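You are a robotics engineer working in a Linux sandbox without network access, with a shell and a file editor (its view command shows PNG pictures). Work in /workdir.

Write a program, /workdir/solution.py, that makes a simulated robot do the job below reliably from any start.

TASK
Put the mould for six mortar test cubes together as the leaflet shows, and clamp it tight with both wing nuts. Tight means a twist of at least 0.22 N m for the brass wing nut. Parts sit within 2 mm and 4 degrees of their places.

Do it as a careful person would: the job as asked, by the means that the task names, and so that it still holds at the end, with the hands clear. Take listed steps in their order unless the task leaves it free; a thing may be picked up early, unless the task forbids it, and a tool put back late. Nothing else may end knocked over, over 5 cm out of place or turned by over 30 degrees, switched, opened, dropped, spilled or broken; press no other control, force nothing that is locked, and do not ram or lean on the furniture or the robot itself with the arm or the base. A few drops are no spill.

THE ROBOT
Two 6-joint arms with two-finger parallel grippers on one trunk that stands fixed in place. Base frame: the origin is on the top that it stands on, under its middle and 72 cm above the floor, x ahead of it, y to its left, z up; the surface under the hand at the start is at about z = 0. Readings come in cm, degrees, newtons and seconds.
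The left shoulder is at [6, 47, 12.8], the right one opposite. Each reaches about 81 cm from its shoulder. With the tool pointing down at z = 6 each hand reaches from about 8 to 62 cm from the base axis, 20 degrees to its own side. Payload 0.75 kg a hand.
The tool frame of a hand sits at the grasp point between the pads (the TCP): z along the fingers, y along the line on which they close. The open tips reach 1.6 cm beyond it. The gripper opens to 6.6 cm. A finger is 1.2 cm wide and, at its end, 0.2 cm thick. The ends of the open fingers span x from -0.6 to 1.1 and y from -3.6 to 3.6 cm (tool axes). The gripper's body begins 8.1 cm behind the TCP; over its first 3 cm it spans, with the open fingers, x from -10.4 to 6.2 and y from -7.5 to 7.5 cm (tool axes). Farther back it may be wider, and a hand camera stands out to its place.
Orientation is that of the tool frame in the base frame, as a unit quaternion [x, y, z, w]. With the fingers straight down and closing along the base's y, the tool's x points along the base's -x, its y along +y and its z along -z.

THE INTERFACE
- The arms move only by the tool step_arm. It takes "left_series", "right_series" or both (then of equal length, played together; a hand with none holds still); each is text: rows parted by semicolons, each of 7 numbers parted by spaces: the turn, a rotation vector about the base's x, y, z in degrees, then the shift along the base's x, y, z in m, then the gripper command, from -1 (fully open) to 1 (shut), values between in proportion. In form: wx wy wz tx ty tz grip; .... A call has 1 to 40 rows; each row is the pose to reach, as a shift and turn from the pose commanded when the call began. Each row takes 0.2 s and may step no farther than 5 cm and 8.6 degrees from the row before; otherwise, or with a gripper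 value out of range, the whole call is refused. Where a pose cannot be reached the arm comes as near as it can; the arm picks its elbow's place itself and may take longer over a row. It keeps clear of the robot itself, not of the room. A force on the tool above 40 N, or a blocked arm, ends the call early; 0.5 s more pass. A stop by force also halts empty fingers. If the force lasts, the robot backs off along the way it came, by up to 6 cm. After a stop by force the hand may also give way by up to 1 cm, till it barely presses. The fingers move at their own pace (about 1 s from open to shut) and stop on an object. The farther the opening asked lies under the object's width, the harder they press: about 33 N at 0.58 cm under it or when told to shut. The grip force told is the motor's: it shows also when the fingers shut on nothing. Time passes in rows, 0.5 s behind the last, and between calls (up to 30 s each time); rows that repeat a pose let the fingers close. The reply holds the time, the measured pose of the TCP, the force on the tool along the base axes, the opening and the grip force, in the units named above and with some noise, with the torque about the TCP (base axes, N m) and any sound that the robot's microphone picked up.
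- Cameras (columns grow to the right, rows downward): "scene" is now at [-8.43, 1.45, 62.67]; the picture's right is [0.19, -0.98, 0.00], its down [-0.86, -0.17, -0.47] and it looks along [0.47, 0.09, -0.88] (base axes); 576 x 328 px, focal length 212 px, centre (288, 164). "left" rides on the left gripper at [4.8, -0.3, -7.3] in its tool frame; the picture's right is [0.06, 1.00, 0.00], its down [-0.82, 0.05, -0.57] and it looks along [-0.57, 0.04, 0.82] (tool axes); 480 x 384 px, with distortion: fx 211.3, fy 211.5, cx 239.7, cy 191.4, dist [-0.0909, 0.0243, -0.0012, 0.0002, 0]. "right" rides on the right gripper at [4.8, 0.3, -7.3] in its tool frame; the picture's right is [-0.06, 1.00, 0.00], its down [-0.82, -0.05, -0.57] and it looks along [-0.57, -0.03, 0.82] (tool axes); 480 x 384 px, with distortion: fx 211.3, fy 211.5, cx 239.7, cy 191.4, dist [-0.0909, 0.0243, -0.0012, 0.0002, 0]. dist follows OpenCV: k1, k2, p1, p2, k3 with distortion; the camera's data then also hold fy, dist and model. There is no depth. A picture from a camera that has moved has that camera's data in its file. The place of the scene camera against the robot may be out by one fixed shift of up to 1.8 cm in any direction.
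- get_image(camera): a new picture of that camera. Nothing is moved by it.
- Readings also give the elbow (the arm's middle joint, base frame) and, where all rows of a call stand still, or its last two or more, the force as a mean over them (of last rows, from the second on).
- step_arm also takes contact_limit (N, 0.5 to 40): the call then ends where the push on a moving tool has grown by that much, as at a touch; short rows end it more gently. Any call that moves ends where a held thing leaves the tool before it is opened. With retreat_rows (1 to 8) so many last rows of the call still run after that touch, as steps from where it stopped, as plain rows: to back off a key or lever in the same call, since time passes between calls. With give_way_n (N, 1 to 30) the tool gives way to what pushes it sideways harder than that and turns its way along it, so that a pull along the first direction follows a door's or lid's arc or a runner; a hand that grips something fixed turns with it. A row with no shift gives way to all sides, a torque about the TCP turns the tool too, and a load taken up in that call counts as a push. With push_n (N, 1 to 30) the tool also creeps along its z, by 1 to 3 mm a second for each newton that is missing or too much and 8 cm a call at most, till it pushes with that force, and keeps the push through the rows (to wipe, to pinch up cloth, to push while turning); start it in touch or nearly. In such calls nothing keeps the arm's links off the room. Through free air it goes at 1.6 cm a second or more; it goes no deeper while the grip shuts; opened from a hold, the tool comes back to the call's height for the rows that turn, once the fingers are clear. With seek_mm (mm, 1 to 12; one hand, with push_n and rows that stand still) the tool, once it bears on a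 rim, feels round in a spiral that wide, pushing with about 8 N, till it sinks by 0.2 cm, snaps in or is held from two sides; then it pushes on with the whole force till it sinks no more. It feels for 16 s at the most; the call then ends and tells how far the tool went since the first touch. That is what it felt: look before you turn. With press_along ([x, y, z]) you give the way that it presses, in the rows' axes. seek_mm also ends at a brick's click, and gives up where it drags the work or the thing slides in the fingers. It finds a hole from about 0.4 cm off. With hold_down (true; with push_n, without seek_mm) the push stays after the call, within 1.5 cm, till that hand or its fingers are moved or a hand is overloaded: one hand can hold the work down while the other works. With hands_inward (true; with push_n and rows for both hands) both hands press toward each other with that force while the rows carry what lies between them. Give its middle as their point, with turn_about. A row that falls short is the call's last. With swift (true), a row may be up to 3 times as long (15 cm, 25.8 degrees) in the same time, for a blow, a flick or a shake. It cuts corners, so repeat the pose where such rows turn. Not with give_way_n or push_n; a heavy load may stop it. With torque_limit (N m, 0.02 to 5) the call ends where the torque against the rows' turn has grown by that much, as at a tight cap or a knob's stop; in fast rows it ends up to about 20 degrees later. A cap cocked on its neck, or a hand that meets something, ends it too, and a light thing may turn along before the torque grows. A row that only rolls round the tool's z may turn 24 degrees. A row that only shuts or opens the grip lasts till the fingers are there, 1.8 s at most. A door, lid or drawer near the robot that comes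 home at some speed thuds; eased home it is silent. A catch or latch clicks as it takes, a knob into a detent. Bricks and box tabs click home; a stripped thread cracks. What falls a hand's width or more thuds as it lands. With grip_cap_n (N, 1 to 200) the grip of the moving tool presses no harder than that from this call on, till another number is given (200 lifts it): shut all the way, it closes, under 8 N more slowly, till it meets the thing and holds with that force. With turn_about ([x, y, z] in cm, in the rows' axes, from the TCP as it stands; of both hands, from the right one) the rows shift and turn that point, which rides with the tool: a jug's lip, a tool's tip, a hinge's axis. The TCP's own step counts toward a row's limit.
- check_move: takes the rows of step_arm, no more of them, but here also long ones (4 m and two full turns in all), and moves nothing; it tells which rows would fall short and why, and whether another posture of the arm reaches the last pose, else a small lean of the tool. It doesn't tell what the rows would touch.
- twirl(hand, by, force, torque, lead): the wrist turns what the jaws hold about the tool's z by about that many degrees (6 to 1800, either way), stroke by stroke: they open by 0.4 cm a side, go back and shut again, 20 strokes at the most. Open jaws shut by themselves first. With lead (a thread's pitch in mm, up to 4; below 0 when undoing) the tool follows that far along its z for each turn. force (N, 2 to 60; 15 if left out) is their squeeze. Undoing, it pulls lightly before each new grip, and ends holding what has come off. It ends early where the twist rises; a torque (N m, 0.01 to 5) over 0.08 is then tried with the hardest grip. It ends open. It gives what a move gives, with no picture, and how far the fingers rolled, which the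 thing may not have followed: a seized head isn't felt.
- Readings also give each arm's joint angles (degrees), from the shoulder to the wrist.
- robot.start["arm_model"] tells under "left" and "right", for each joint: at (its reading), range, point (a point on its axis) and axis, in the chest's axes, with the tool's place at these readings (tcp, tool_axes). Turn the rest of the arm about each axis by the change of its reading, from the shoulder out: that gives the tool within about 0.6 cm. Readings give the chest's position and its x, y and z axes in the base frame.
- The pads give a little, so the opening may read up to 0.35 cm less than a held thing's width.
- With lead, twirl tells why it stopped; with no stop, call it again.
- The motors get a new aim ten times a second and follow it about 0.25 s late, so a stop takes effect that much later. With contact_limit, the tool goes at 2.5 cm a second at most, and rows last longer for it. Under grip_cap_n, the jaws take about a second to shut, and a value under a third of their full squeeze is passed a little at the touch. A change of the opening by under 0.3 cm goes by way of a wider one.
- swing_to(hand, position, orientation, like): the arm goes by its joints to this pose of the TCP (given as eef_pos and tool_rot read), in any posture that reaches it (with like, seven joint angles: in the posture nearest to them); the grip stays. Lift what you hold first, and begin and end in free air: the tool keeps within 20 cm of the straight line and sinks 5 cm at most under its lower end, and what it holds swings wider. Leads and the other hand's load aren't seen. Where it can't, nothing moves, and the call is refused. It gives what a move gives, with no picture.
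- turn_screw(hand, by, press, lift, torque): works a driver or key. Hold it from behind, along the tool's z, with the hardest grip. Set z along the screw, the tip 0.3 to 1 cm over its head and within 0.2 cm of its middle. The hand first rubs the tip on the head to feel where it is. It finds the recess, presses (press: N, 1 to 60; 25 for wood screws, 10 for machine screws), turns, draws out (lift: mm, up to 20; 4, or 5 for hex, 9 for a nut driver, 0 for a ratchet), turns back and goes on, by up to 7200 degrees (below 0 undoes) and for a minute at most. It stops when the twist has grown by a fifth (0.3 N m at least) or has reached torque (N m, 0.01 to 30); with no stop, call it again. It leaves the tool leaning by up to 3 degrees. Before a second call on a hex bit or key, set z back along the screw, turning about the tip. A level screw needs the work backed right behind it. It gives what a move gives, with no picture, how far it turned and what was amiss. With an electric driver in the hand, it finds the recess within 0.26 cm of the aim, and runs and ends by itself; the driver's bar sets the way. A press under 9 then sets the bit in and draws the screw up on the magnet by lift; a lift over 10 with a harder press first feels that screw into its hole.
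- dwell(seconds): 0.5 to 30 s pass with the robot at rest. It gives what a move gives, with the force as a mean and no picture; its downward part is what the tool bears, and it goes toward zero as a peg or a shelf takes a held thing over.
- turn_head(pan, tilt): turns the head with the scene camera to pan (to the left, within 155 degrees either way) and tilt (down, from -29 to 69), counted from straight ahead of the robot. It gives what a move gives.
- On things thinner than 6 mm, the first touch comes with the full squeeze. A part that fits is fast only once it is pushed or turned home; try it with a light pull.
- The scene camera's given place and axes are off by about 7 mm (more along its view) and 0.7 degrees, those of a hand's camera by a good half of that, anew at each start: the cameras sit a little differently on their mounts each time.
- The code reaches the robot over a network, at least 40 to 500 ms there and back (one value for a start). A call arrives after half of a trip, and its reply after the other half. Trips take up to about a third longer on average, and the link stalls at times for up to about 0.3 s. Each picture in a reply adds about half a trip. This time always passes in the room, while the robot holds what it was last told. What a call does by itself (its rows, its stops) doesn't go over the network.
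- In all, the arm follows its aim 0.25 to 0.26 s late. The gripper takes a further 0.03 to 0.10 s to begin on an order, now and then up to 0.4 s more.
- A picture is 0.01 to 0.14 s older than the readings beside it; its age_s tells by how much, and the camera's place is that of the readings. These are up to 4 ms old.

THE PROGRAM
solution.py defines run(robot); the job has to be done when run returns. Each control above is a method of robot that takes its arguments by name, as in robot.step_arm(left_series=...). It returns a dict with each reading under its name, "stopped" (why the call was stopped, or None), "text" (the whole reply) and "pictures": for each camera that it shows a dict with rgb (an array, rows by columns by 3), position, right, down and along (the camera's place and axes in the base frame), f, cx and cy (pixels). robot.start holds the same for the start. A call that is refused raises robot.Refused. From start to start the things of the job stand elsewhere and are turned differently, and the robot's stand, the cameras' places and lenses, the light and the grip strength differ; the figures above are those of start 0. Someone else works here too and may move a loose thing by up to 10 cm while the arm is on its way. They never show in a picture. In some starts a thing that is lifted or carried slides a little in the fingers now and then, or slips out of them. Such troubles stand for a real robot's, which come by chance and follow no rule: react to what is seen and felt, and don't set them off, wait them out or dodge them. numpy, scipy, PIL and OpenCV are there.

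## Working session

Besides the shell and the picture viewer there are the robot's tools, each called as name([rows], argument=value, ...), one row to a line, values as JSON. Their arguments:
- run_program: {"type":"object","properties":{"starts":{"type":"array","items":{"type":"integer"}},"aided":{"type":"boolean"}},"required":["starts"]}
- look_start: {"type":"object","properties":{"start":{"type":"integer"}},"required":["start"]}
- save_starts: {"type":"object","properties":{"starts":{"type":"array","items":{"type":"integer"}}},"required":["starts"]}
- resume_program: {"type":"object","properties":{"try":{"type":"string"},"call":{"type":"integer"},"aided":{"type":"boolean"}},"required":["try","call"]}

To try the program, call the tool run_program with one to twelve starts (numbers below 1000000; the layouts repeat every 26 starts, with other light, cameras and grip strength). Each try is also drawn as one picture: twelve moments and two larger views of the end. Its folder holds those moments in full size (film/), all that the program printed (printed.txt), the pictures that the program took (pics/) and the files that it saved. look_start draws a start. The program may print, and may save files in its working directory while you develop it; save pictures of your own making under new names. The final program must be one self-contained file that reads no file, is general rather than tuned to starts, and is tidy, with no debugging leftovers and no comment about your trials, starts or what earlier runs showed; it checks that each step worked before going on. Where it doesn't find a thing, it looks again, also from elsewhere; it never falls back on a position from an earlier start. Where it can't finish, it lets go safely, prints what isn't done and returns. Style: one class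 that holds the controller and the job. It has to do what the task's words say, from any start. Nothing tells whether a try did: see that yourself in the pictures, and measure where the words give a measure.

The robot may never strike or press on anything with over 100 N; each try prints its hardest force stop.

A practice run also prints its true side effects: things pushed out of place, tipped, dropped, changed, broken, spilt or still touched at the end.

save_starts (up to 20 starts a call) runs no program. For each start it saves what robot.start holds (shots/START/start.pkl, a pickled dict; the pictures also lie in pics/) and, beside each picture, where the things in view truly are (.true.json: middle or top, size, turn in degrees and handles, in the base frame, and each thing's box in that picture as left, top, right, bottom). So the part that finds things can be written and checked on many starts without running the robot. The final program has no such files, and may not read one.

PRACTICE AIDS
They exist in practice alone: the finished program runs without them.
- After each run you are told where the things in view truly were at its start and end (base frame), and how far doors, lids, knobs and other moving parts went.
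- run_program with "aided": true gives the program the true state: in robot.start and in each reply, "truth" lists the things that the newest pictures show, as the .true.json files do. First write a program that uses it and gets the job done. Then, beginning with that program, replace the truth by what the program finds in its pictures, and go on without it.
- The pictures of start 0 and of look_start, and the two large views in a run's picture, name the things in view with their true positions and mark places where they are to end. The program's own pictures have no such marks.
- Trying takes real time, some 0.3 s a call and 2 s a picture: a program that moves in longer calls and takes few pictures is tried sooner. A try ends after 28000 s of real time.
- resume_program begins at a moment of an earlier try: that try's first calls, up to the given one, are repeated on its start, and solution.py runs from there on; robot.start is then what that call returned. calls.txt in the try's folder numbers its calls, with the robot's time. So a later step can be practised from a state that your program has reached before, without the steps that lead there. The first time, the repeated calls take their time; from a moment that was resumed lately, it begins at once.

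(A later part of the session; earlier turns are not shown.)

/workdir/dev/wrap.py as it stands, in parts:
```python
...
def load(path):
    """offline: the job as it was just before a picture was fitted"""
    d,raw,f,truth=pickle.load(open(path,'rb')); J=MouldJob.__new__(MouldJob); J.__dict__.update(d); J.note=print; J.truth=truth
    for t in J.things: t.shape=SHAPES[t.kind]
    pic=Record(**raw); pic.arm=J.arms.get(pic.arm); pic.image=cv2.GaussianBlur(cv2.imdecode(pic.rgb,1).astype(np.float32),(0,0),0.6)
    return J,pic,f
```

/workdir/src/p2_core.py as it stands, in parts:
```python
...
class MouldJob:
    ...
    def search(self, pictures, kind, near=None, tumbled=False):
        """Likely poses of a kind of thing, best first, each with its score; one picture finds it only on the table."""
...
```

```bash
cd /workdir; cat src/p3_motion.py; cat dev/wrap.py dev/viz.py dev/mock.py dev/ed.py
```

```text
    # ------------------------------------------------------------------------ moving

    def take_aim(self, arm):
        """Command the pose that the arm already has, so that the commanded pose is known exactly."""
        arm.aim = arm.joints + arm.sag
        pose = forward(arm, arm.aim)[0]
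        with suppress(self.robot.Refused):
            self.read(self.robot.swing_to(hand=arm.name, position=pose[:3, 3].tolist(),
                                          orientation=Rotation.from_matrix(pose[:3, :3]).as_quat().tolist(),
                                          like=self.reply[arm.name + '_joint angles']))

    def send(self, arm, aims, **limits):
        """Play one row for each set of joint angles; tells why the call was stopped, if it was."""
        origin, arm.aim = forward(arm, arm.aim)[0], aims[-1]
        steps = [gap(forward(arm, aim)[0], origin) for aim in aims]
        rows = [np.r_[step[3:] / DEG, step[:3] / 100, arm.grip] for step in steps]
        text = ';'.join(' '.join(f'{value:.6f}' for value in row) for row in rows)
        self.read(self.robot.step_arm(**{arm.name + '_series': text}, **limits))
        stopped = self.reply['stopped']
        if stopped:
            self.take_aim(arm)
        return stopped

    def play(self, arm, path, pressing=False, **limits):
        """Send the joints along a path, aiming ahead by each one's sag and by the dead band it has to take up."""
        for first in range(0, len(path), 26):
            aims, last = [arm.aim], arm.joints
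            slack = old_slack = np.clip(arm.aim - arm.sag - last, -arm.band, arm.band)
            for joints in path[first:first + 26]:
                slack, last = np.clip(slack + 20 * (joints - last), -arm.band, arm.band), joints
                step = gap(forward(arm, joints + arm.sag + slack)[0], forward(arm, aims[-1])[0])
                parts = int(max(np.linalg.norm(step[:3]) / 4.6, np.linalg.norm(step[3:]) / (8.2 * DEG))) + 1
                aims += list(np.linspace(aims[-1], joints + arm.sag + slack, parts + 1)[1:])
            stopped = self.send(arm, aims[1:] + aims[-1:], **limits)
            if stopped:
                return stopped
            lag, taken_up = arm.aim - arm.sag - arm.joints, np.abs(slack) > 0.99 * arm.band
            surprise = (lag - np.where(taken_up, slack, np.clip(lag, -arm.band, arm.band))) * (not pressing)
            if np.abs(surprise).max() > 3 * DEG:
                self.take_aim(arm)
                return 'it fell short'
            if len(path) < 6:
                turned = taken_up & (slack * old_slack < 0)
                arm.band = np.clip(arm.band + 0.12 * turned * surprise * np.sign(slack), DEAD_BAND / 2, DEAD_BAND * 2)
            arm.sag = arm.sag + 0.6 * surprise
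        return None

    def joints_for(self, arm, pose, joints):
        offsets = self.state[arm.offsets]
        return backward(arm, pose @ inverse(nudge(self.state[arm.wobble])), joints + offsets) - offsets

    def move(self, arm, *goals, pace=3.2, **options):
        """Take the tool through true poses along straight lines."""
        start, path = self.pose(arm), [arm.joints]
        for goal in goals:
            for pose in line(arm, start, goal, pace):
                path.append(self.joints_for(arm, pose, path[-1]))
            start = goal
        return self.play(arm, path[1:], **options)

    def miss(self, arm, goal):
        """How far, sideways and in height, the fingertips or the foot of the load are off their goal."""
        points = np.array([(0.3, 3, 1.6), (0.3, -3, 1.6), (0.3, 0, -3)])
        if arm.load:
            foot = box(arm.load.shape.low, arm.load.shape.high * (1, 1, 0.5))
            points = apply(inverse(self.pose(arm)) @ self.pose(arm.load), foot)
        errors = apply(goal, points) - apply(self.pose(arm), points)
        return np.hypot(*errors[:, :2].T).max(), np.abs(errors[:, 2]).max()

    def settle(self, arm, goal, sideways, height):
        """Correct the tool until its readings put it at the goal."""
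        for _ in range(5):
            if np.all(np.less(self.miss(arm, goal), (sideways, height))):
                return
            self.move(arm, goal, pace=1.5)

    @staticmethod
    def rolled(arm):
        """The last joint's angle, counted clockwise as seen from behind the tool."""
        return arm.joints[5] * np.sign(arm.axes[5] @ arm.home_tool[:3, 2])

    def roll(self, arm, angle, pace, **limits):
        """Turn the last joint alone, clockwise as seen from behind the tool."""
        step = angle * np.sign(arm.axes[5] @ arm.home_tool[:3, 2]) * np.eye(6)[5]
        aims = list(np.linspace(arm.aim, arm.aim + step, int(abs(angle) / pace) + 2)[1:])
        return self.send(arm, aims + aims[-1:] * 2, **limits)

    def set_fingers(self, arm, opening):
        grip = float(np.clip(1 - opening / 3.3, -1, 1))
        if grip != arm.grip:
            arm.grip = grip
            self.send(arm, [arm.aim] * 2)

    @staticmethod
    def excess(arm, pose):
        """By how much the wrist would have to stretch beyond its reach."""
        return np.linalg.norm(apply(pose, -WRIST_LENGTH * Z) - arm.shoulder) - WRIST_REACH

    def within_reach(self, arm, pose):
        """The pose, drawn towards the shoulder as far as it has to be."""
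        for _ in range(3):
            inward = unit((arm.shoulder - apply(pose, -WRIST_LENGTH * Z)) * (1, 1, 0))
            pose = level(*inward * max(0, self.excess(arm, pose) + 0.5)) @ pose
        return pose

    def can_reach(self, arm, pose):
        bearing = np.arctan2(*(pose[:2, 3] - arm.shoulder[:2])[::-1])
        return self.excess(arm, pose) < 0 and abs(wrap(heading(pose @ DOWN) - bearing)) < 160 * DEG

    def raised(self, arm, pose):
        """The pose, lifted till the fingers and their load pass over everything on the table."""
        lowest = apply(pose, np.array([(0.3, 0, 1.7), (6.2, 0, -7), (-10.4, 0, -9)]))[:, 2].min()
        if arm.load:
            corners = box(arm.load.shape.low, arm.load.shape.high)
            lowest = min(lowest, apply(pose @ inverse(self.pose(arm)) @ self.pose(arm.load), corners)[:, 2].min())
        tallest = max([apply(self.pose(thing), box(thing.shape.low, thing.shape.high))[:, 2].max()
                       for thing in self.things if not hasattr(thing.parent, 'joints')] + [STUD_TOP])
        return level(z=max(0, tallest + 1.8 - lowest)) @ pose

    def travel(self, arm, goal):
        """Go to a pose over the top of everything; large turns are made in the open."""
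        start = self.pose(arm)
        stops = [self.within_reach(arm, self.raised(arm, pose)) for pose in (start, goal)]
        if abs(hand_angles(arm, start)[0] - hand_angles(arm, goal)[0]) > 60 * DEG:
            place = 25, 20 * arm.side, max(stop[2, 3] for stop in stops)
            stops[1:1] = [frame(stop[:3, :3], place) for stop in stops]
        other = self.other(arm)
        if min((stop[1, 3] - self.pose(other)[1, 3]) * arm.side for stop in stops[1:] + [goal]) < 16:
            self.park(other)
        path = [start]
        for stop in stops + [goal]:
            if np.abs(gap(stop, path[-1]) * np.repeat([1, 20], 3)).max() > 0.3:
                path.append(stop)
        stopped = self.move(arm, *path[1:])
        if stopped:
            raise RuntimeError(f'the {arm.name} arm was stopped on its way: {stopped}')

    def other(self, arm):
        return self.right if arm is self.left else self.left

    def park(self, arm):
        self.travel(arm, hand_at((23, 28 * arm.side, 22), -55 * DEG * arm.side))

"""dev-only: builds the program from src/, adds logging, overlays, checkpoints"""
import os
os.environ['OMP_NUM_THREADS']=os.environ['OPENBLAS_NUM_THREADS']='1'
import sys,pickle,time,glob,traceback,copy
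sys.path.insert(0,'/workdir/dev')
SRC=''.join(open(f).read() for f in sorted(glob.glob('/workdir/src/p*.py')))
exec(compile(SRC,'built.py','exec'))
from viz import overlay
cv2.setNumThreads(1)
np.set_printoptions(precision=2,suppress=True,linewidth=250,floatmode='fixed')
D6=np.repeat([1,DEG],3)
class Proxy:
    def __init__(s,r): s.r=r; s.n=0; s.start=r.start; s.Refused=r.Refused; s.last=None; s.truth=r.start.get('truth')
    def __getattr__(s,k):
        def f(**kw):
            s.n+=1; o=getattr(s.r,k)(**kw); s.last=o; s.truth=o.get('truth') or s.truth; return o
        return f
class Dev(MouldJob):
    SKIP=('robot','log','reply')
    def __init__(s,robot,resume=None):
        open('built.py','w').write(SRC); os.makedirs('ov',exist_ok=True); s.log=open('log.txt','w',buffering=1); p=Proxy(robot)
        if resume:
            d=pickle.load(open(resume,'rb')); d=d[0] if isinstance(d,tuple) else d; p.n=d.pop('calls'); s.__dict__.update(d); s.robot=p; s.reply=robot.start
            for t in s.things: t.shape=SHAPES[t.kind]
        else: super().__init__(p)
    def note(s,*a): print(s.robot.n,'t%.0f'%s.reply.get('clock',0),*[('%.2f'%x if isinstance(x,float) else np.array(x) if isinstance(x,list) else x) for x in a],file=s.log)
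    def dump(s): return dict({k:v for k,v in s.__dict__.items() if k not in s.SKIP},calls=s.robot.n)
    def checkpoint(s,label):
        s.send(s.left,[s.left.aim]*2)
        pickle.dump(s.dump(),open(f'{label}.pkl','wb')); s.note('CHECKPOINT',label)
    def play(s,arm,path,**k):
        o=super().play(arm,path,**k)
        if path:
            r=s.reply; s.note(' mv',arm.name[0],len(path),'P' if k.get('pressing') else '','at',s.pose(arm)[:3,3],'err',gap(forward(arm,arm.joints)[0],forward(arm,path[-1])[0])/D6,'dq',(arm.joints-path[-1])/DEG,'F',r[arm.name+'_contact_force'],o or '')
        return o
    def read(s,reply):
        super().read(reply)
        if hasattr(s,'things') and reply.get('text') and any(w in reply['text'] for w in('sound','short','heard','thud','click')): s.note('TEXT',[l for l in reply['text'].split('\n') if any(w in l for w in('sound','short','heard','thud','click'))].__repr__()[:400])
    def fit(s,pic,with_fingers=False):
        t0=time.process_time(); T0=s.locate_camera(pic)[0]
        raw=dict(vars(pic),image=None,arm=pic.arm and pic.arm.name,rgb=cv2.imencode('.png',s.robot.last['pictures'][pic.arm.name if pic.arm else 'scene']['rgb'])[1]) if 'pictures' in s.robot.last and s.robot.last['pictures'] else None
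        sh=[t.shape for t in s.things]
        for t in s.things: t.shape=None
        pickle.dump((s.dump(),raw,with_fingers,s.robot.truth),open(f'ov/{s.robot.n:04d}.pkl','wb'))
        for t,x in zip(s.things,sh): t.shape=x
        super().fit(pic,with_fingers)
        held=[f'{a.name[0]}-held {s.state[a.load.span]/D6}' for a in s.arms.values() if a.load]
        s.note(' see',pic.arm.name[0] if pic.arm else 's','%.1fs'%(time.process_time()-t0),'jump',gap(s.locate_camera(pic)[0],T0)/D6,' '.join('%s%d:%.0f/%d'%(t.kind[:2],t.number,10*t.support,t.shown) for t in s.things if t.shown>=12),*held)
        cv2.imwrite(f'ov/{s.robot.n:04d}.jpg',overlay(globals(),s,pic,2,with_fingers),[1,88])
def go(robot,fn,resume=None):
    J=Dev(robot,resume)
    try: fn(J)
    except Exception: print(" < ".join(f.name for f in traceback.extract_tb(sys.exc_info()[2])[::-1]),repr(sys.exc_info()[1])); J.note('EXC',traceback.format_exc())
    print('end call',J.robot.n,'t%.0f'%J.reply['clock'],'cpu%.0f'%time.process_time())
def load(path):
    """offline: the job as it was just before a picture was fitted"""
    d,raw,f,truth=pickle.load(open(path,'rb')); J=MouldJob.__new__(MouldJob); J.__dict__.update(d); J.note=print; J.truth=truth
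    for t in J.things: t.shape=SHAPES[t.kind]
    pic=Record(**raw); pic.arm=J.arms.get(pic.arm); pic.image=cv2.GaussianBlur(cv2.imdecode(pic.rgb,1).astype(np.float32),(0,0),0.6)
    return J,pic,f
import cv2,numpy as np
def overlay(M,J,pic,k=2,fingers=False,rot=True):
    m=J.marks(pic,fingers); im=cv2.resize((255*(pic.image[...,::-1]/255).clip(0,1)**.8).astype(np.uint8),None,fx=k,fy=k,interpolation=cv2.INTER_CUBIC)
    if len(m.owner):
        o,s=M['edge_peaks'](pic,m,3); e,w=M['nearest_edges'](o,s,np.zeros(len(o)),.7)
        for p,t in zip(m.pixel,w): cv2.circle(im,tuple(np.rint(((p+.5)*k-.5)*8).astype(int)),7 if k<3 else 9,(0,255,0) if t>.4 else (255,0,255),-1,cv2.LINE_AA,3)
    return np.ascontiguousarray(im[::-1,::-1]) if pic.arm and rot else im
"""offline: ideal kinematics, no pictures; catches plain bugs and reach problems"""
import sys,json; sys.path.insert(0,'/workdir/dev')
from wrap import *
K={'mould base':'plate','outer mould wall':'outer wall','middle mould wall':'middle wall','mould yoke':'yoke','brass wing nut':'nut'}
class Bot:
    Refused=ValueError
    def __init__(s,n): s.start=pickle.load(open(f'/workdir/shots/{n}/start.pkl','rb')); s.r=dict(s.start); s.n=0; s.pics=0; s.t=0; s.tr=json.load(open(f'/workdir/shots/{n}/pics/000_scene.true.json'))['things']; s.warn=set()
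    def swing_to(s,**kw): return dict(s.r)
    def step_arm(s,**kw):
        J=s.J; s.n+=1
        for name,arm in J.arms.items():
            if name+'_series' not in kw: continue
            if not hasattr(arm,'q'): arm.q=arm.joints.copy()
            rows=np.array([r.split() for r in kw[name+'_series'].split(';')],float); assert len(rows)<=40; T0=last=forward(arm,arm.q)[0]; s.t+=.2*len(rows)+.9
            for r in rows:
                T=frame(turn(r[:3]*DEG)@T0[:3,:3],T0[:3,3]+100*r[3:6]); g=gap(T,last); last=T
                assert np.linalg.norm(g[:3])<5 and (np.linalg.norm(g[3:])<8.6*DEG or np.linalg.norm(np.cross(g[3:],T[:3,2]))<.01),g
                arm.q=backward(arm,T,arm.q); w=sys._getframe(2); st=[]
                while w: st.append(w.f_code.co_name); w=w.f_back
                st='/'.join(x for x in st[::-1] if x not in('play','move','<module>','job','run'))
                if J.excess(arm,T)>.8: s.warn.add(f'reach {name} {st}')
                if (arm.q<arm.limits[:,0]+.04).any() or (arm.q>arm.limits[:,1]-.04).any(): s.warn.add(f'limit {name} {np.flatnonzero((arm.q<arm.limits[:,0]+.04)|(arm.q>arm.limits[:,1]-.04))} {st}')
                if abs(arm.q[4])<.2: s.warn.add(f'singular {name} {st}')
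            T=forward(arm,arm.q)[0]; op=3.3*(1-rows[-1,6])
            for t in J.things:
                if t.kind in HANDLING and np.linalg.norm(apply(T,HANDLING[t.kind].pad)-apply(J.pose(t),HANDLING[t.kind].height*Z))<1.2: op=max(op,HANDLING[t.kind].width-.15)
            s.r.update({name+'_eef_pos':T[:3,3],name+'_tool_rot':Rotation.from_matrix(T[:3,:3]).as_quat(),name+'_joint angles':np.insert(arm.q/DEG,2,0),name+'_opening':op})
        return dict(s.r)
class M(MouldJob):
    def note(s,*a):
        if a[0]=='plan': s.plans.append(a[3][0]+'%.0f'%a[2]+('' if a[5] else '>%.0f,%.0f'%tuple(a[4][:2])))
    def checkpoint(s,l): pass
    def snap(s,arm=None): s.robot.pics+=1; s.robot.t+=1; return Record(arm=arm) if arm else s.pic0
    def new_arm(s,*a):
        r=super().new_arm(*a); r.sag=r.sag*0; return r
    def fit(s,p,f=False):
        for t in s.things: t.support,t.shown=1,100
    def check_grooves(s,w,p): return True
    def search(s,p,kind,*a,**k):
        tr=s.robot.tr
        if kind=='rack': return [(1,level(*np.mean([a['centre'][:2] for a in tr if 'partition' in a['name']],0)))]
        return [(1,level(*a['centre'][:2],0,wrap(2*(a['yaw']+(0 if kind=='nut' else 90))*DEG)/2)) for a in tr if K.get(a['name'])==kind]
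if __name__=='__main__':
    DEAD_BAND[:]=1e-5
    for n in eval(sys.argv[1]):
        b=Bot(n); J=M(b); b.J=J; J.plans=[]; b.get_image=lambda camera:b.start; J.pic0=MouldJob.snap(J); J.pic0.image[:]=np.median(J.pic0.image[200:215,200:380].reshape(-1,3),0); J.pic0.table=chroma(J.pic0.image[0,0])
        try: exec(sys.argv[2])
        except RuntimeError as e: b.warn.add('ERR '+str(e))
        print(n,'calls',b.n,'pics',b.pics,'t%.0f'%b.t,' '.join(J.plans),*sorted(b.warn),sep=' | ')
def sub(f,*pairs):
    p='/workdir/src/'+f; import glob; p=glob.glob(p+'*')[0]; s=open(p).read()
    for a,b in zip(pairs[::2],pairs[1::2]):
        assert s.count(a)==1,(s.count(a),a); s=s.replace(a,b)
    open(p,'w').write(s)
def method(f,name,new):
    """replace a whole method or function (up to the next def / section) by new text"""
    import glob,re; p=glob.glob('/workdir/src/'+f+'*')[0]; s=open(p).read()
    m=re.search(r'^( *)(@staticmethod\n *)?def '+name+r'\(',s,re.M); ind=m.group(1)
    n=re.compile(r'^ {0,%d}(@|def |# ---|class |[A-Z_]+.* = )'%len(ind),re.M).search(s,m.end())
    open(p,'w').write(s[:m.start()]+(new.strip('\n')+('\n\n' if ind else '\n\n\n') if new else '')+(s[n.start():] if n else ''))
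```

```bash
cd /workdir; cat src/p4_job.py
```

```text
    # ------------------------------------------------------------------------ finding things

    def survey(self):
        """Find every part in the scene camera's picture, with both hands lifted out of its way."""
        for arm in self.arms.values():
            self.take_aim(arm)
            self.move(arm, hand_at((25, 22 * arm.side, 34), -20 * DEG * arm.side))
        picture = self.snap()
        for kind, count in STOCK.items():
            found = [pose for score, pose in self.search(picture, kind)[:count] if score > 0.5]
            if len(found) < count:
                raise RuntimeError(f'no {kind} was found')
            for pose in found:
                thing = self.new_thing(kind, None, pose, ON_TABLE * (2, 2, 1, 1, 1, 5 if kind == 'nut' else 1))
                for x, y in RACK_PLACES if kind == 'rack' else ():
                    self.new_thing('partition', thing, level(x, y, RACK_FLOOR), IN_RACK)
        self.plate, = self.all_of('plate')
        self.fit(picture)

    def calibrate(self, arm):
        """Learn the arm's joint offsets and its camera's mount from several views of the plate."""
        side = arm.side
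        for number, (x, y, z, yaw, lean) in enumerate(((-3, 9, 17, -40, 5), (-4, 5, 14, 10, 0),
                                                       (0, 4, 13, -90, 5), (2, 14, 13, -100, 28))):
            place = self.pose(self.plate)[:3, 3] + (x, y * side, z)
            self.move(arm, self.within_reach(arm, hand_at(place, yaw * side * DEG, lean * DEG)))
            self.look(arm, with_fingers=number < 3)
            if not self.met(self.plate):
                raise RuntimeError(f'the {arm.name} camera does not see the base')

    def watch(self, arm, x, y):
        """Post an arm at its own end of the mould, with its camera on a place in the plate's frame."""
        yaw = -arm.side * 90 * DEG + arm.side * 12 * DEG
        place = np.array([x, y, 13]) - 20 * turn(yaw * Z) @ X
        self.travel(arm, self.pose(self.plate) @ hand_at(place, yaw, 25 * DEG))
        self.set_fingers(arm, 6.6)

    def check_grooves(self, wall, picture):
        """Turn the belief about an outer wall round if its grooves show on the other side."""
        merits = []
        for _ in range(2):
            marks = self.marks(picture)
            y = apply(inverse(self.pose(wall)), marks.point)[:, 1]
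            near = (marks.owner == wall.number) & (np.abs(y[:, None] - GROOVES).min(1) < 0.36)
            trust = nearest_edges(*edge_peaks(picture, marks, 3), np.zeros(len(y)), 0.6)[1]
            merits.append((trust[near] - 0.6).sum())
            wall.rest = wall.rest @ level(yaw=np.pi)
        if merits[1] > merits[0]:
            wall.rest = wall.rest @ level(yaw=np.pi)
        self.note('grooves', merits)
        return abs(merits[1] - merits[0]) > 3

    # ------------------------------------------------------------------------ planning

    def obstacles(self, but):
        """Points on the edges of everything that stands about."""
        return np.vstack([apply(self.pose(thing), np.vstack([thing.shape.point + thing.shape.radius[:, None] * axis
                                                             for axis in (X, Y)]))
                          for thing in self.things if thing is not but and not thing.lost])

    @staticmethod
    def grips(kind):
        """Tool poses in a thing's frame."""
        how = HANDLING[kind]
        return [hand_at(how.height * Z, yaw, lean * DEG) @ level(*-how.pad)
                for lean in how.leans for yaw in (how.yaw, how.yaw + np.pi)]

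    def plan(self, arm, thing, start, goals, seating=True):
        """The best grip with which an arm can take a thing at start and bring it to one of the goals, if any."""
        how, plans = HANDLING[thing.kind], []
        for grip, goal in product(self.grips(thing.kind), goals):
            lean = np.arccos(-grip[2, 2]) / DEG
            ends = level(z=2.5) @ start @ grip, level(z=how.enter * seating + 1.5) @ goal @ grip
            if all(self.can_reach(arm, end) for end in ends) and not (seating and thing.kind == 'nut' and lean > 1):
                stretch = max(-3, *(self.excess(arm, end) for end in ends))
                backwards = [abs(wrap(heading(end @ DOWN) + arm.side * 60 * DEG)) > 110 * DEG for end in ends]
                plans.append(Record(cost=lean + 3 * stretch + np.dot((25, 40), backwards), arm=arm, grip=grip, goal=goal))
        obstacles = self.obstacles(thing) if plans else None
        for plan in sorted(plans, key=lambda plan: plan.cost):
            ends = start @ plan.grip, level(z=(how.enter - 1.2) * seating) @ plan.goal @ plan.grip
            if all(room(hand_bodies(end, how.opening), obstacles) > 0.1 for end in ends):
                return plan
        return None

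    def best_plan(self, thing, start, goals):
        plans = [self.plan(arm, thing, start, goals) for arm in self.arms.values()]
        return min(filter(None, plans), key=lambda plan: plan.cost, default=None)

    def free_spots(self, thing):
        """Poses on bare table between the arms, the more central ones first."""
        picture = self.look(None)
        camera, spots = inverse(self.locate_camera(picture)[0]), []
        bare = (np.abs(chroma(picture.image) - picture.table).max(-1) < 0.12) | (picture.image.max(-1) < 90)
        rim = np.stack(np.meshgrid(*(np.linspace(-half, half, 9) for half in thing.shape.high[:2] + 2.5), 0), -1)
        for x, y, yaw in product(range(12, 44, 2), range(-12, 13, 2), (0, 45, 90, 135)):
            spot = level(x, y, 0, yaw * DEG)
            points = apply(spot, rim.reshape(-1, 3))
            pixels = project(picture.lens, apply(camera, points))
            if sample(bare.astype(np.float32), pixels[None]).mean() > 0.9 and np.hypot(*points[:, :2].T).min() > 7:
                spots.append((abs(y) + 0.3 * abs(x - 18), spot, points))
        for other in self.things:
            if other is not thing and other.parent is None:
                local = inverse(self.pose(other))
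                spots = [spot for spot in spots
                         if not (np.abs(apply(local, spot[2])[:, :2]) < other.shape.high[:2] + 0.5).all(1).any()]
        return [spot[1] for spot in sorted(spots, key=lambda spot: spot[0])]

    def plan_handover(self, thing, goals):
        """How one arm can set a thing down where the other can take it on to a goal."""
        plans = []
        for spot in self.free_spots(thing):
            onward = self.best_plan(thing, spot, goals)
            plan = onward and self.plan(self.other(onward.arm), thing, self.pose(thing),
                                        [spot, spot @ level(yaw=np.pi)], seating=False)
            if plan:
                plan.cost += onward.cost
                plans.append(plan)
            if len(plans) == 12:
                break
        return min(plans, key=lambda plan: plan.cost, default=None)

    # ------------------------------------------------------------------------ handling things

    def take(self, arm, thing, grip):
        """Grasp a thing with a grip given in its frame and lift it a little."""
        how = HANDLING[thing.kind]
        above = thing.shape.high[2] - how.height + 2.3 - how.pad[2]

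        def goal(height=0.0):
            return level(z=height) @ self.pose(thing) @ grip

        self.travel(arm, self.within_reach(arm, goal(above + 3)))
        self.set_fingers(arm, how.opening)
        self.doubt(thing.span, ON_TABLE * (0.2, 0.2, 0, 0, 0, 0.3) * (thing.parent is None))
        self.look(arm)
        self.move(arm, goal(above), pace=1.5)
        self.look(arm)
        if not self.met(thing):
            return False
        self.settle(arm, goal(above), 0.2, 0.4)
        self.move(arm, goal(0.15), pace=0.8)
        self.look(arm)
        self.settle(arm, goal(), 0.1, 0.12)
        held = inverse(self.pose(arm)) @ self.pose(thing)
        self.set_fingers(arm, 0)
        self.note('grip', thing.kind, arm.opening, gap(held, inverse(grip)) / np.repeat([1, DEG], 3))
        if abs(arm.opening - how.width + 0.15) > 0.4:
            self.set_fingers(arm, how.opening)
            return False
        self.hold(arm, thing, held)
        self.look(arm)
        self.move(arm, level(z=2.2) @ self.pose(arm), pace=0.8)
        self.doubt(arm.wobble, WOBBLE)
        self.doubt(thing.span, IN_HAND / 2)
        self.look(arm)
        return self.met(thing)

    def hold(self, arm, thing, held):
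        """Believe that the fingers have squared the thing up between them."""
        how = HANDLING[thing.kind]
        pad = level(*how.pad)
        closing = held[:3, :3] @ turn(how.yaw * Z) @ Y
        held = pad @ spin(np.cross(closing, Y) * np.sign(closing[1])) @ inverse(pad) @ held
        held = level(y=-apply(held, how.height * Z)[1]) @ held
        self.put(thing, arm, held, IN_HAND, pivot=pad)
        arm.load = thing

    def tool_for(self, arm, pose):
        """Where the tool must be for its load to have this pose."""
        return pose @ inverse(self.pose(arm.load)) @ self.pose(arm)

    def over(self, arm, seat, height):
        """Where the tool must be for its load to be at a height over a seat on the plate."""
        return self.tool_for(arm, self.pose(self.plate) @ level(z=height) @ seat)

    def offset(self, thing, seat):
        """Shift and turn of a thing from its seat, in the seat's axes."""
        return gap(inverse(self.pose(self.plate) @ seat) @ self.pose(thing), SAME)

    def look_both(self, arm):
        self.look(self.other(arm))
        self.look(arm)

    def height_over(self, thing, seat):
        """How far the highest corner of a thing's foot is above its seat."""
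        foot = box(thing.shape.low, thing.shape.high * (1, 1, 0))
        return apply(inverse(self.pose(self.plate) @ seat) @ self.pose(thing), foot)[:, 2].max()

    def approach(self, arm, seat, height):
        """Bring the load down to a height over its seat in short steps, so that no joint turns round at the end."""
        self.move(arm, self.over(arm, seat, height + 1.3), pace=1.5)
        self.look_both(arm)
        for rest in (0.7, 0.35, 0.1, 0, 0):
            self.move(arm, self.over(arm, seat, height + rest), pace=0.3)
            if rest < 0.2 and self.miss(arm, self.over(arm, seat, height))[0] < 0.1:
                break
        self.note('offset', self.offset(arm.load, seat) / np.repeat([1, DEG], 3))

    def lower(self, arm, seat, height):
        """Press the load down towards a height over its seat, and look where it has got to."""
        self.move(arm, self.over(arm, seat, height), pace=0.25, pressing=True)
        self.doubt(self.plate.span, ON_TABLE / 60)
        self.doubt(arm.load.span, IN_HAND)
        self.look(arm)
        self.note('lowered', height, self.offset(arm.load, seat) / np.repeat([1, DEG], 3))

    def trial_seats(self, arm, seat):
        """The seat, then places round it; a blocked hand slides away from its shoulder, so all lie a little short."""
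        inward = unit((apply(inverse(self.pose(self.plate)), arm.shoulder) - seat[:3, 3]) * (1, 1, 0))
        for along, across in ((6, 0), (6, 0), (16, 0), (6, 10), (6, -10), (-5, 0), (18, 10), (18, -10), (0, 0), (25, 0)):
            yield level(*(along * inward + across * np.cross(Z, inward)) / 100) @ seat

    def let_go(self, arm, parent, pose, spread):
        thing, arm.load = arm.load, None
        self.set_fingers(arm, HANDLING[thing.kind].opening)
        self.put(thing, parent, pose, spread)
        self.doubt(arm.wobble, WOBBLE)
        self.move(arm, self.within_reach(arm, level(z=3.5) @ self.pose(arm)), pace=1.0)

    def set_down(self, arm, spot):
        """Put the load on the table."""
        self.travel(arm, self.within_reach(arm, self.tool_for(arm, level(z=3) @ spot)))
        self.doubt(arm.load.span, IN_HAND)
        self.look(arm)
        self.settle(arm, self.tool_for(arm, level(z=0.8) @ spot), 0.3, 0.2)
        self.move(arm, self.tool_for(arm, level(z=-0.15) @ spot), pace=0.3, pressing=True)
        pose = self.pose(arm.load)
        self.let_go(arm, None, level(*pose[:2, 3], 0, heading(pose)), ON_TABLE / 4)
        self.look(arm)

    def bring(self, arm, seat):
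        """Carry the load over its seat and have the other hand's camera look on."""
        self.travel(arm, self.within_reach(arm, self.over(arm, seat, HANDLING[arm.load.kind].over)))
        self.watch(self.other(arm), seat[0, 3], seat[1, 3] - 6 * arm.side * ('wall' in arm.load.kind))
        self.doubt(arm.load.span, IN_HAND)
        self.look_both(arm)

    def enter(self, arm, seat):
        """Get the load started in its seat."""
        thing, how = arm.load, HANDLING[arm.load.kind]
        for trial in self.trial_seats(arm, seat):
            self.approach(arm, trial, how.enter + 0.3)
            self.lower(arm, trial, how.enter - 0.9)
            if self.height_over(thing, seat) < how.enter - 0.3:
                return
            self.note('BLOCKED')
        raise RuntimeError(f'the {thing.kind} does not go in')

    def push_home(self, arm, seat):
        """Take the load as deep into its seat as the fingers may go, and let go of it."""
        how, obstacles = HANDLING[arm.load.kind], self.obstacles(arm.load)
        free = [height for height in np.arange(how.release, how.enter - 1.0, 0.1)
                if room(hand_bodies(self.over(arm, seat, height), how.opening), obstacles) > 0.1]
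        self.lower(arm, seat, min(free, default=how.enter - 1.0))
        self.let_go(arm, self.plate, seat, SEATED)

    def is_seated(self, arm, thing, seat):
        """Look whether a thing is down in its seat; if not, the belief is left where it seems to be."""
        for height, unsure in ((0, 0.1), (1.5, 1.0)):
            self.put(thing, self.plate, level(z=height) @ seat, SEATED * (1 + height) + np.r_[unsure * Z, 0, 0, 0])
            self.look_both(arm)
            self.note('seated?', thing.kind, self.offset(thing, seat) / np.repeat([1, DEG], 3), self.met(thing))
            if self.met(thing):
                break
        return self.met(thing) and self.offset(thing, seat)[2] < 0.1 + HANDLING[thing.kind].enter / 30

    def tamp(self, arm, thing, seat, grip):
        """Push a thing that sticks down into its seat with the fingertips."""
        how = HANDLING[thing.kind]
        down = self.pose(self.plate) @ level(z=thing.shape.high[2] - how.height + 0.5) @ seat @ grip
        self.settle(arm, level(z=how.enter) @ down, 0.2, 0.5)
        self.set_fingers(arm, how.tamp)
        self.move(arm, level(z=-0.5) @ down, pace=0.4, pressing=True)
        self.move(arm, level(z=3) @ down, pace=1.0)
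        self.set_fingers(arm, how.opening)

    # ------------------------------------------------------------------------ the wing nuts

    def unhand_nut(self, arm, nut, seat, held):
        """Open the fingers round a nut that is on its stud, and look how it stands."""
        local = inverse(self.pose(self.plate)) @ self.pose(arm) @ held
        arm.load = None
        self.set_fingers(arm, HANDLING['nut'].opening)
        for slip in (0, 20, 40, 65, 90, -20, -40, -65):
            self.put(nut, self.plate, level(*seat[:2, 3], local[2, 3], heading(local) + slip * DEG), ON_STUD)
            self.look(arm)
            self.note('nut', self.offset(nut, seat) / np.repeat([1, DEG], 3), self.met(nut))
            if self.met(nut):
                return
        raise RuntimeError('the wing nut is not on its stud')

    def grip_nut(self, arm, nut, grip):
        """Turn the open hand back to the start of a stroke and shut it on the nut; tells the nut's pose in it."""
        start = self.rolled(arm) + heading(self.pose(arm) @ DOWN) - heading(self.pose(nut) @ grip @ DOWN)
        self.roll(arm, STROKE_END - np.pi + wrap(2 * (start - STROKE_END)) / 2 - self.rolled(arm), 20 * DEG)
        self.look(arm)
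        goals = [self.pose(nut) @ half @ grip for half in both_ways(0, 0, 0)]
        self.settle(arm, max(goals, key=lambda goal: goal[:3, 0] @ self.pose(arm)[:3, 0]), 0.15, 0.3)
        held = inverse(self.pose(arm)) @ self.pose(nut)
        self.set_fingers(arm, 0)
        return held

    def tighten(self, arm, nut, seat):
        """Hold the hub, so that the fingers' edges bear on the wings, and turn till the twist is enough."""
        held = self.grip_nut(arm, nut, level(yaw=np.pi / 2) @ self.grips('nut')[0] @ level(x=-PAD[0]))
        twists = [0.0, 0.0]
        while len(twists) < 28 and min(twists[-2:]) < TIGHT_NM:
            if self.roll(arm, (4 if twists[-1] < TIGHT_NM else 0.5) * DEG, 4 * DEG):
                break
            twists.append(-np.dot(self.reply[arm.name + '_wrist_torque'], self.pose(arm)[:3, 2]))
        self.note('twists', twists, arm.opening)
        self.take_aim(arm)
        self.unhand_nut(arm, nut, seat, level(yaw=-38 * DEG) @ held)
        return min(twists[-2:]) >= TIGHT_NM

    def screw_down(self, arm, nut, seat):
        """Run the held nut down its stud by the tips of its wings, half a turn at a time, and tighten it."""
        held = inverse(self.pose(arm)) @ self.pose(nut)
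        for _ in range(24):
            stopped = self.roll(arm, STROKE_END - self.rolled(arm), 8 * DEG, torque_limit=0.15)
            self.unhand_nut(arm, nut, seat, held)
            if stopped and self.offset(nut, seat)[2] < 0.17 and self.tighten(arm, nut, seat):
                self.move(arm, self.within_reach(arm, level(z=4) @ self.pose(arm)), pace=1.0)
                return
            held = self.grip_nut(arm, nut, self.grips('nut')[0])
        raise RuntimeError('the wing nut does not get tight')

    # ------------------------------------------------------------------------ the steps

    def fetch(self, thing, seats):
        """Take a thing with an arm that can bring it to one of the seats; the other arm may have to pass it on."""
        for _ in range(5):
            plate = self.pose(self.plate)
            goals = [plate @ seat for seat in seats]
            direct = self.best_plan(thing, self.pose(thing), goals)
            plan = direct or self.plan_handover(thing, goals)
            if not plan:
                raise RuntimeError(f'no arm can bring the {thing.kind} to its place')
            self.note('plan', plan.cost, np.arccos(-plan.grip[2, 2]) / DEG, plan.arm.name, plan.goal[:3, 3], bool(direct))
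            if not self.take(plan.arm, thing, plan.grip):
                raise RuntimeError('no grasp')
            if direct:
                plan.seat = inverse(plate) @ plan.goal
                return plan
            self.set_down(plan.arm, plan.goal)
            self.park(plan.arm)
        raise RuntimeError(f'the {thing.kind} could not be picked up')

    def mount(self, thing, seats):
        """Put a thing into one of the seats; tells which."""
        plan = self.fetch(thing, seats)
        self.bring(plan.arm, plan.seat)
        self.enter(plan.arm, plan.seat)
        self.push_home(plan.arm, plan.seat)
        for _ in range(3):
            if self.is_seated(plan.arm, thing, plan.seat):
                return plan.seat
            self.tamp(plan.arm, thing, plan.seat, plan.grip)
        raise RuntimeError(f'the {thing.kind} does not go down into its seat')

    def fit_walls(self):
        self.mount(self.all_of('middle wall')[0], both_ways(0, 0, PLATE_TOP))
        seats = [level(-WALL_X, 0, PLATE_TOP), level(WALL_X, 0, PLATE_TOP, np.pi)]
        for wall in self.all_of('outer wall'):
            plan = self.best_plan(wall, self.pose(wall), [self.pose(self.plate)])
            self.travel(plan.arm, self.within_reach(plan.arm, level(z=6) @ self.pose(wall) @ plan.grip))
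            self.set_fingers(plan.arm, 6.6)
            self.check_grooves(wall, self.look(plan.arm))
            used = self.mount(wall, seats)
            seats = [seat for seat in seats if seat[0, 3] * used[0, 3] < 0]
        self.checkpoint('walls')

    def fit_partitions(self):
        """The rack's near row fills the mould's far row, and the other way round, so that each is within reach."""
        partitions = sorted(self.all_of('partition'), key=lambda thing: self.pose(thing)[0, 3])
        for x, row in ((WALL_X / 2, partitions[:4]), (-WALL_X / 2, partitions[4:])):
            for y, partition in zip(GROOVES, sorted(row, key=lambda thing: self.pose(thing)[1, 3])):
                self.mount(partition, both_ways(x, y, PLATE_TOP))
        self.checkpoint('partitions')

    def fit_yokes(self):
        for y, yoke in zip((-STUD_Y, STUD_Y), self.all_of('yoke')):
            self.mount(yoke, both_ways(0, y, YOKE_FOOT))
        self.checkpoint('yokes')

    def fit_nuts(self):
        for y, nut in zip((-STUD_Y, STUD_Y), self.all_of('nut')):
            plan = self.fetch(nut, both_ways(0, y, NUT_FOOT))
            self.bring(plan.arm, plan.seat)
            self.enter(plan.arm, plan.seat)
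            self.screw_down(plan.arm, nut, plan.seat)
            self.checkpoint(f'nut{y:.0f}')
        for arm in self.arms.values():
            self.park(arm)

    def prepare(self):
        self.survey()
        self.calibrate(self.right)
        self.park(self.right)
        self.calibrate(self.left)
        self.checkpoint('ready')


def run(robot):
    MouldJob(robot).run()
```

```bash
cd /workdir
grep -h grooves runs/021_start*/log.txt | awk '{print $4,$5,$6}' | tr '\n' ';'; echo; python3 - <<'E'
import re,glob,collections,numpy as np
# support of plate in watcher views, and of held things in own camera
pl=[];held=collections.defaultdict(list)
for f in glob.glob('/workdir/runs/021_start*/log.txt'):
    for l in open(f):
        if ' see ' not in l: continue
        cam=l.split(' see ')[1][0]
        m=re.search(r'([lr])-held',l)
        if not m: continue
        p=re.search(r'pl0:(\d+)/(\d+)',l)
        if m.group(1)!=cam and cam!='s': pl.append((int(p.group(1)),int(p.group(2))) if p else (0,0))
pl=np.array(pl); print(len(pl),collections.Counter(pl[:,0]),np.percentile(pl[:,1],[0,5,50]))
E
python3 -c "
import pickle;s=pickle.load(open('/workdir/shots/0/start.pkl','rb'));print([k for k in s]);print(s['head pan, tilt'],s['arm_model']['left']['range'])"; grep -h -i "left the tool" runs/*/log.txt | head -3 | cut -c1-400
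```

```text
[ 6.09 -7.18];[ 6.60 -7.19];[ 6.96 -7.00];[ 7.54 -7.17];[ 7.79 -7.30];[ 7.19 -7.47];[ 6.72 -6.92];[ 7.43 -5.85];[ 7.98 -4.59];[ 7.24 -4.64];[ 7.56 -7.13];[ 7.49 -7.53];[ 6.55 -6.79];[ 7.29 -5.42];[ 7.42 -7.36];[ 7.40 -7.46];[ 6.02 -5.82];[ 6.81 -6.47];
189 Counter({np.int64(8): 118, np.int64(9): 60, np.int64(7): 11}) [57. 61. 91.]
['stopped', 'text', 'clock', 'left_eef_pos', 'left_tool_rot', 'left_contact_force', 'left_wrist_torque', 'left_opening', 'left_grip_force', 'left_joint angles', 'left_elbow', 'right_eef_pos', 'right_tool_rot', 'right_contact_force', 'right_wrist_torque', 'right_opening', 'right_grip_force', 'right_joint angles', 'right_elbow', 'chest position', 'chest axes', 'head pan, tilt', 'pictures', 'arm_model']
[10.9, 61.7] [[-175.0, 175.0], [-104.0, 70.0], [0.0, 0.0], [2.0, 178.0], [-175.0, 175.0], [-105.0, 126.0], [-175.0, 175.0]]
103 t192  mv l 63  at [41.46 28.61 14.74] err [   6.04   28.36    1.16   -0.95    2.31 -174.77] dq [-24.17 -24.15  36.51 -14.45  -0.00 162.70] F [ 8.10 -4.90 -0.90] stopped in row 9 (left hand): the held thing left the tool; the commanded pose is now the measured one
RuntimeError: the left arm was stopped on its way: stopped in row 9 (left hand): the held thing left the tool; the commanded pose is now the measured one
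502 t954  mv l 41  at [40.25 -0.32 14.02] err [ 13.85 -21.69   3.04  -0.41  -4.54 -80.08] dq [ -10.91   45.45  -70.38   33.49   20.16 -104.51] F [ 16.20 -18.00   4.70] stopped in row 10 (left hand): the held thing left the tool; the commanded pose is now the measured one
```

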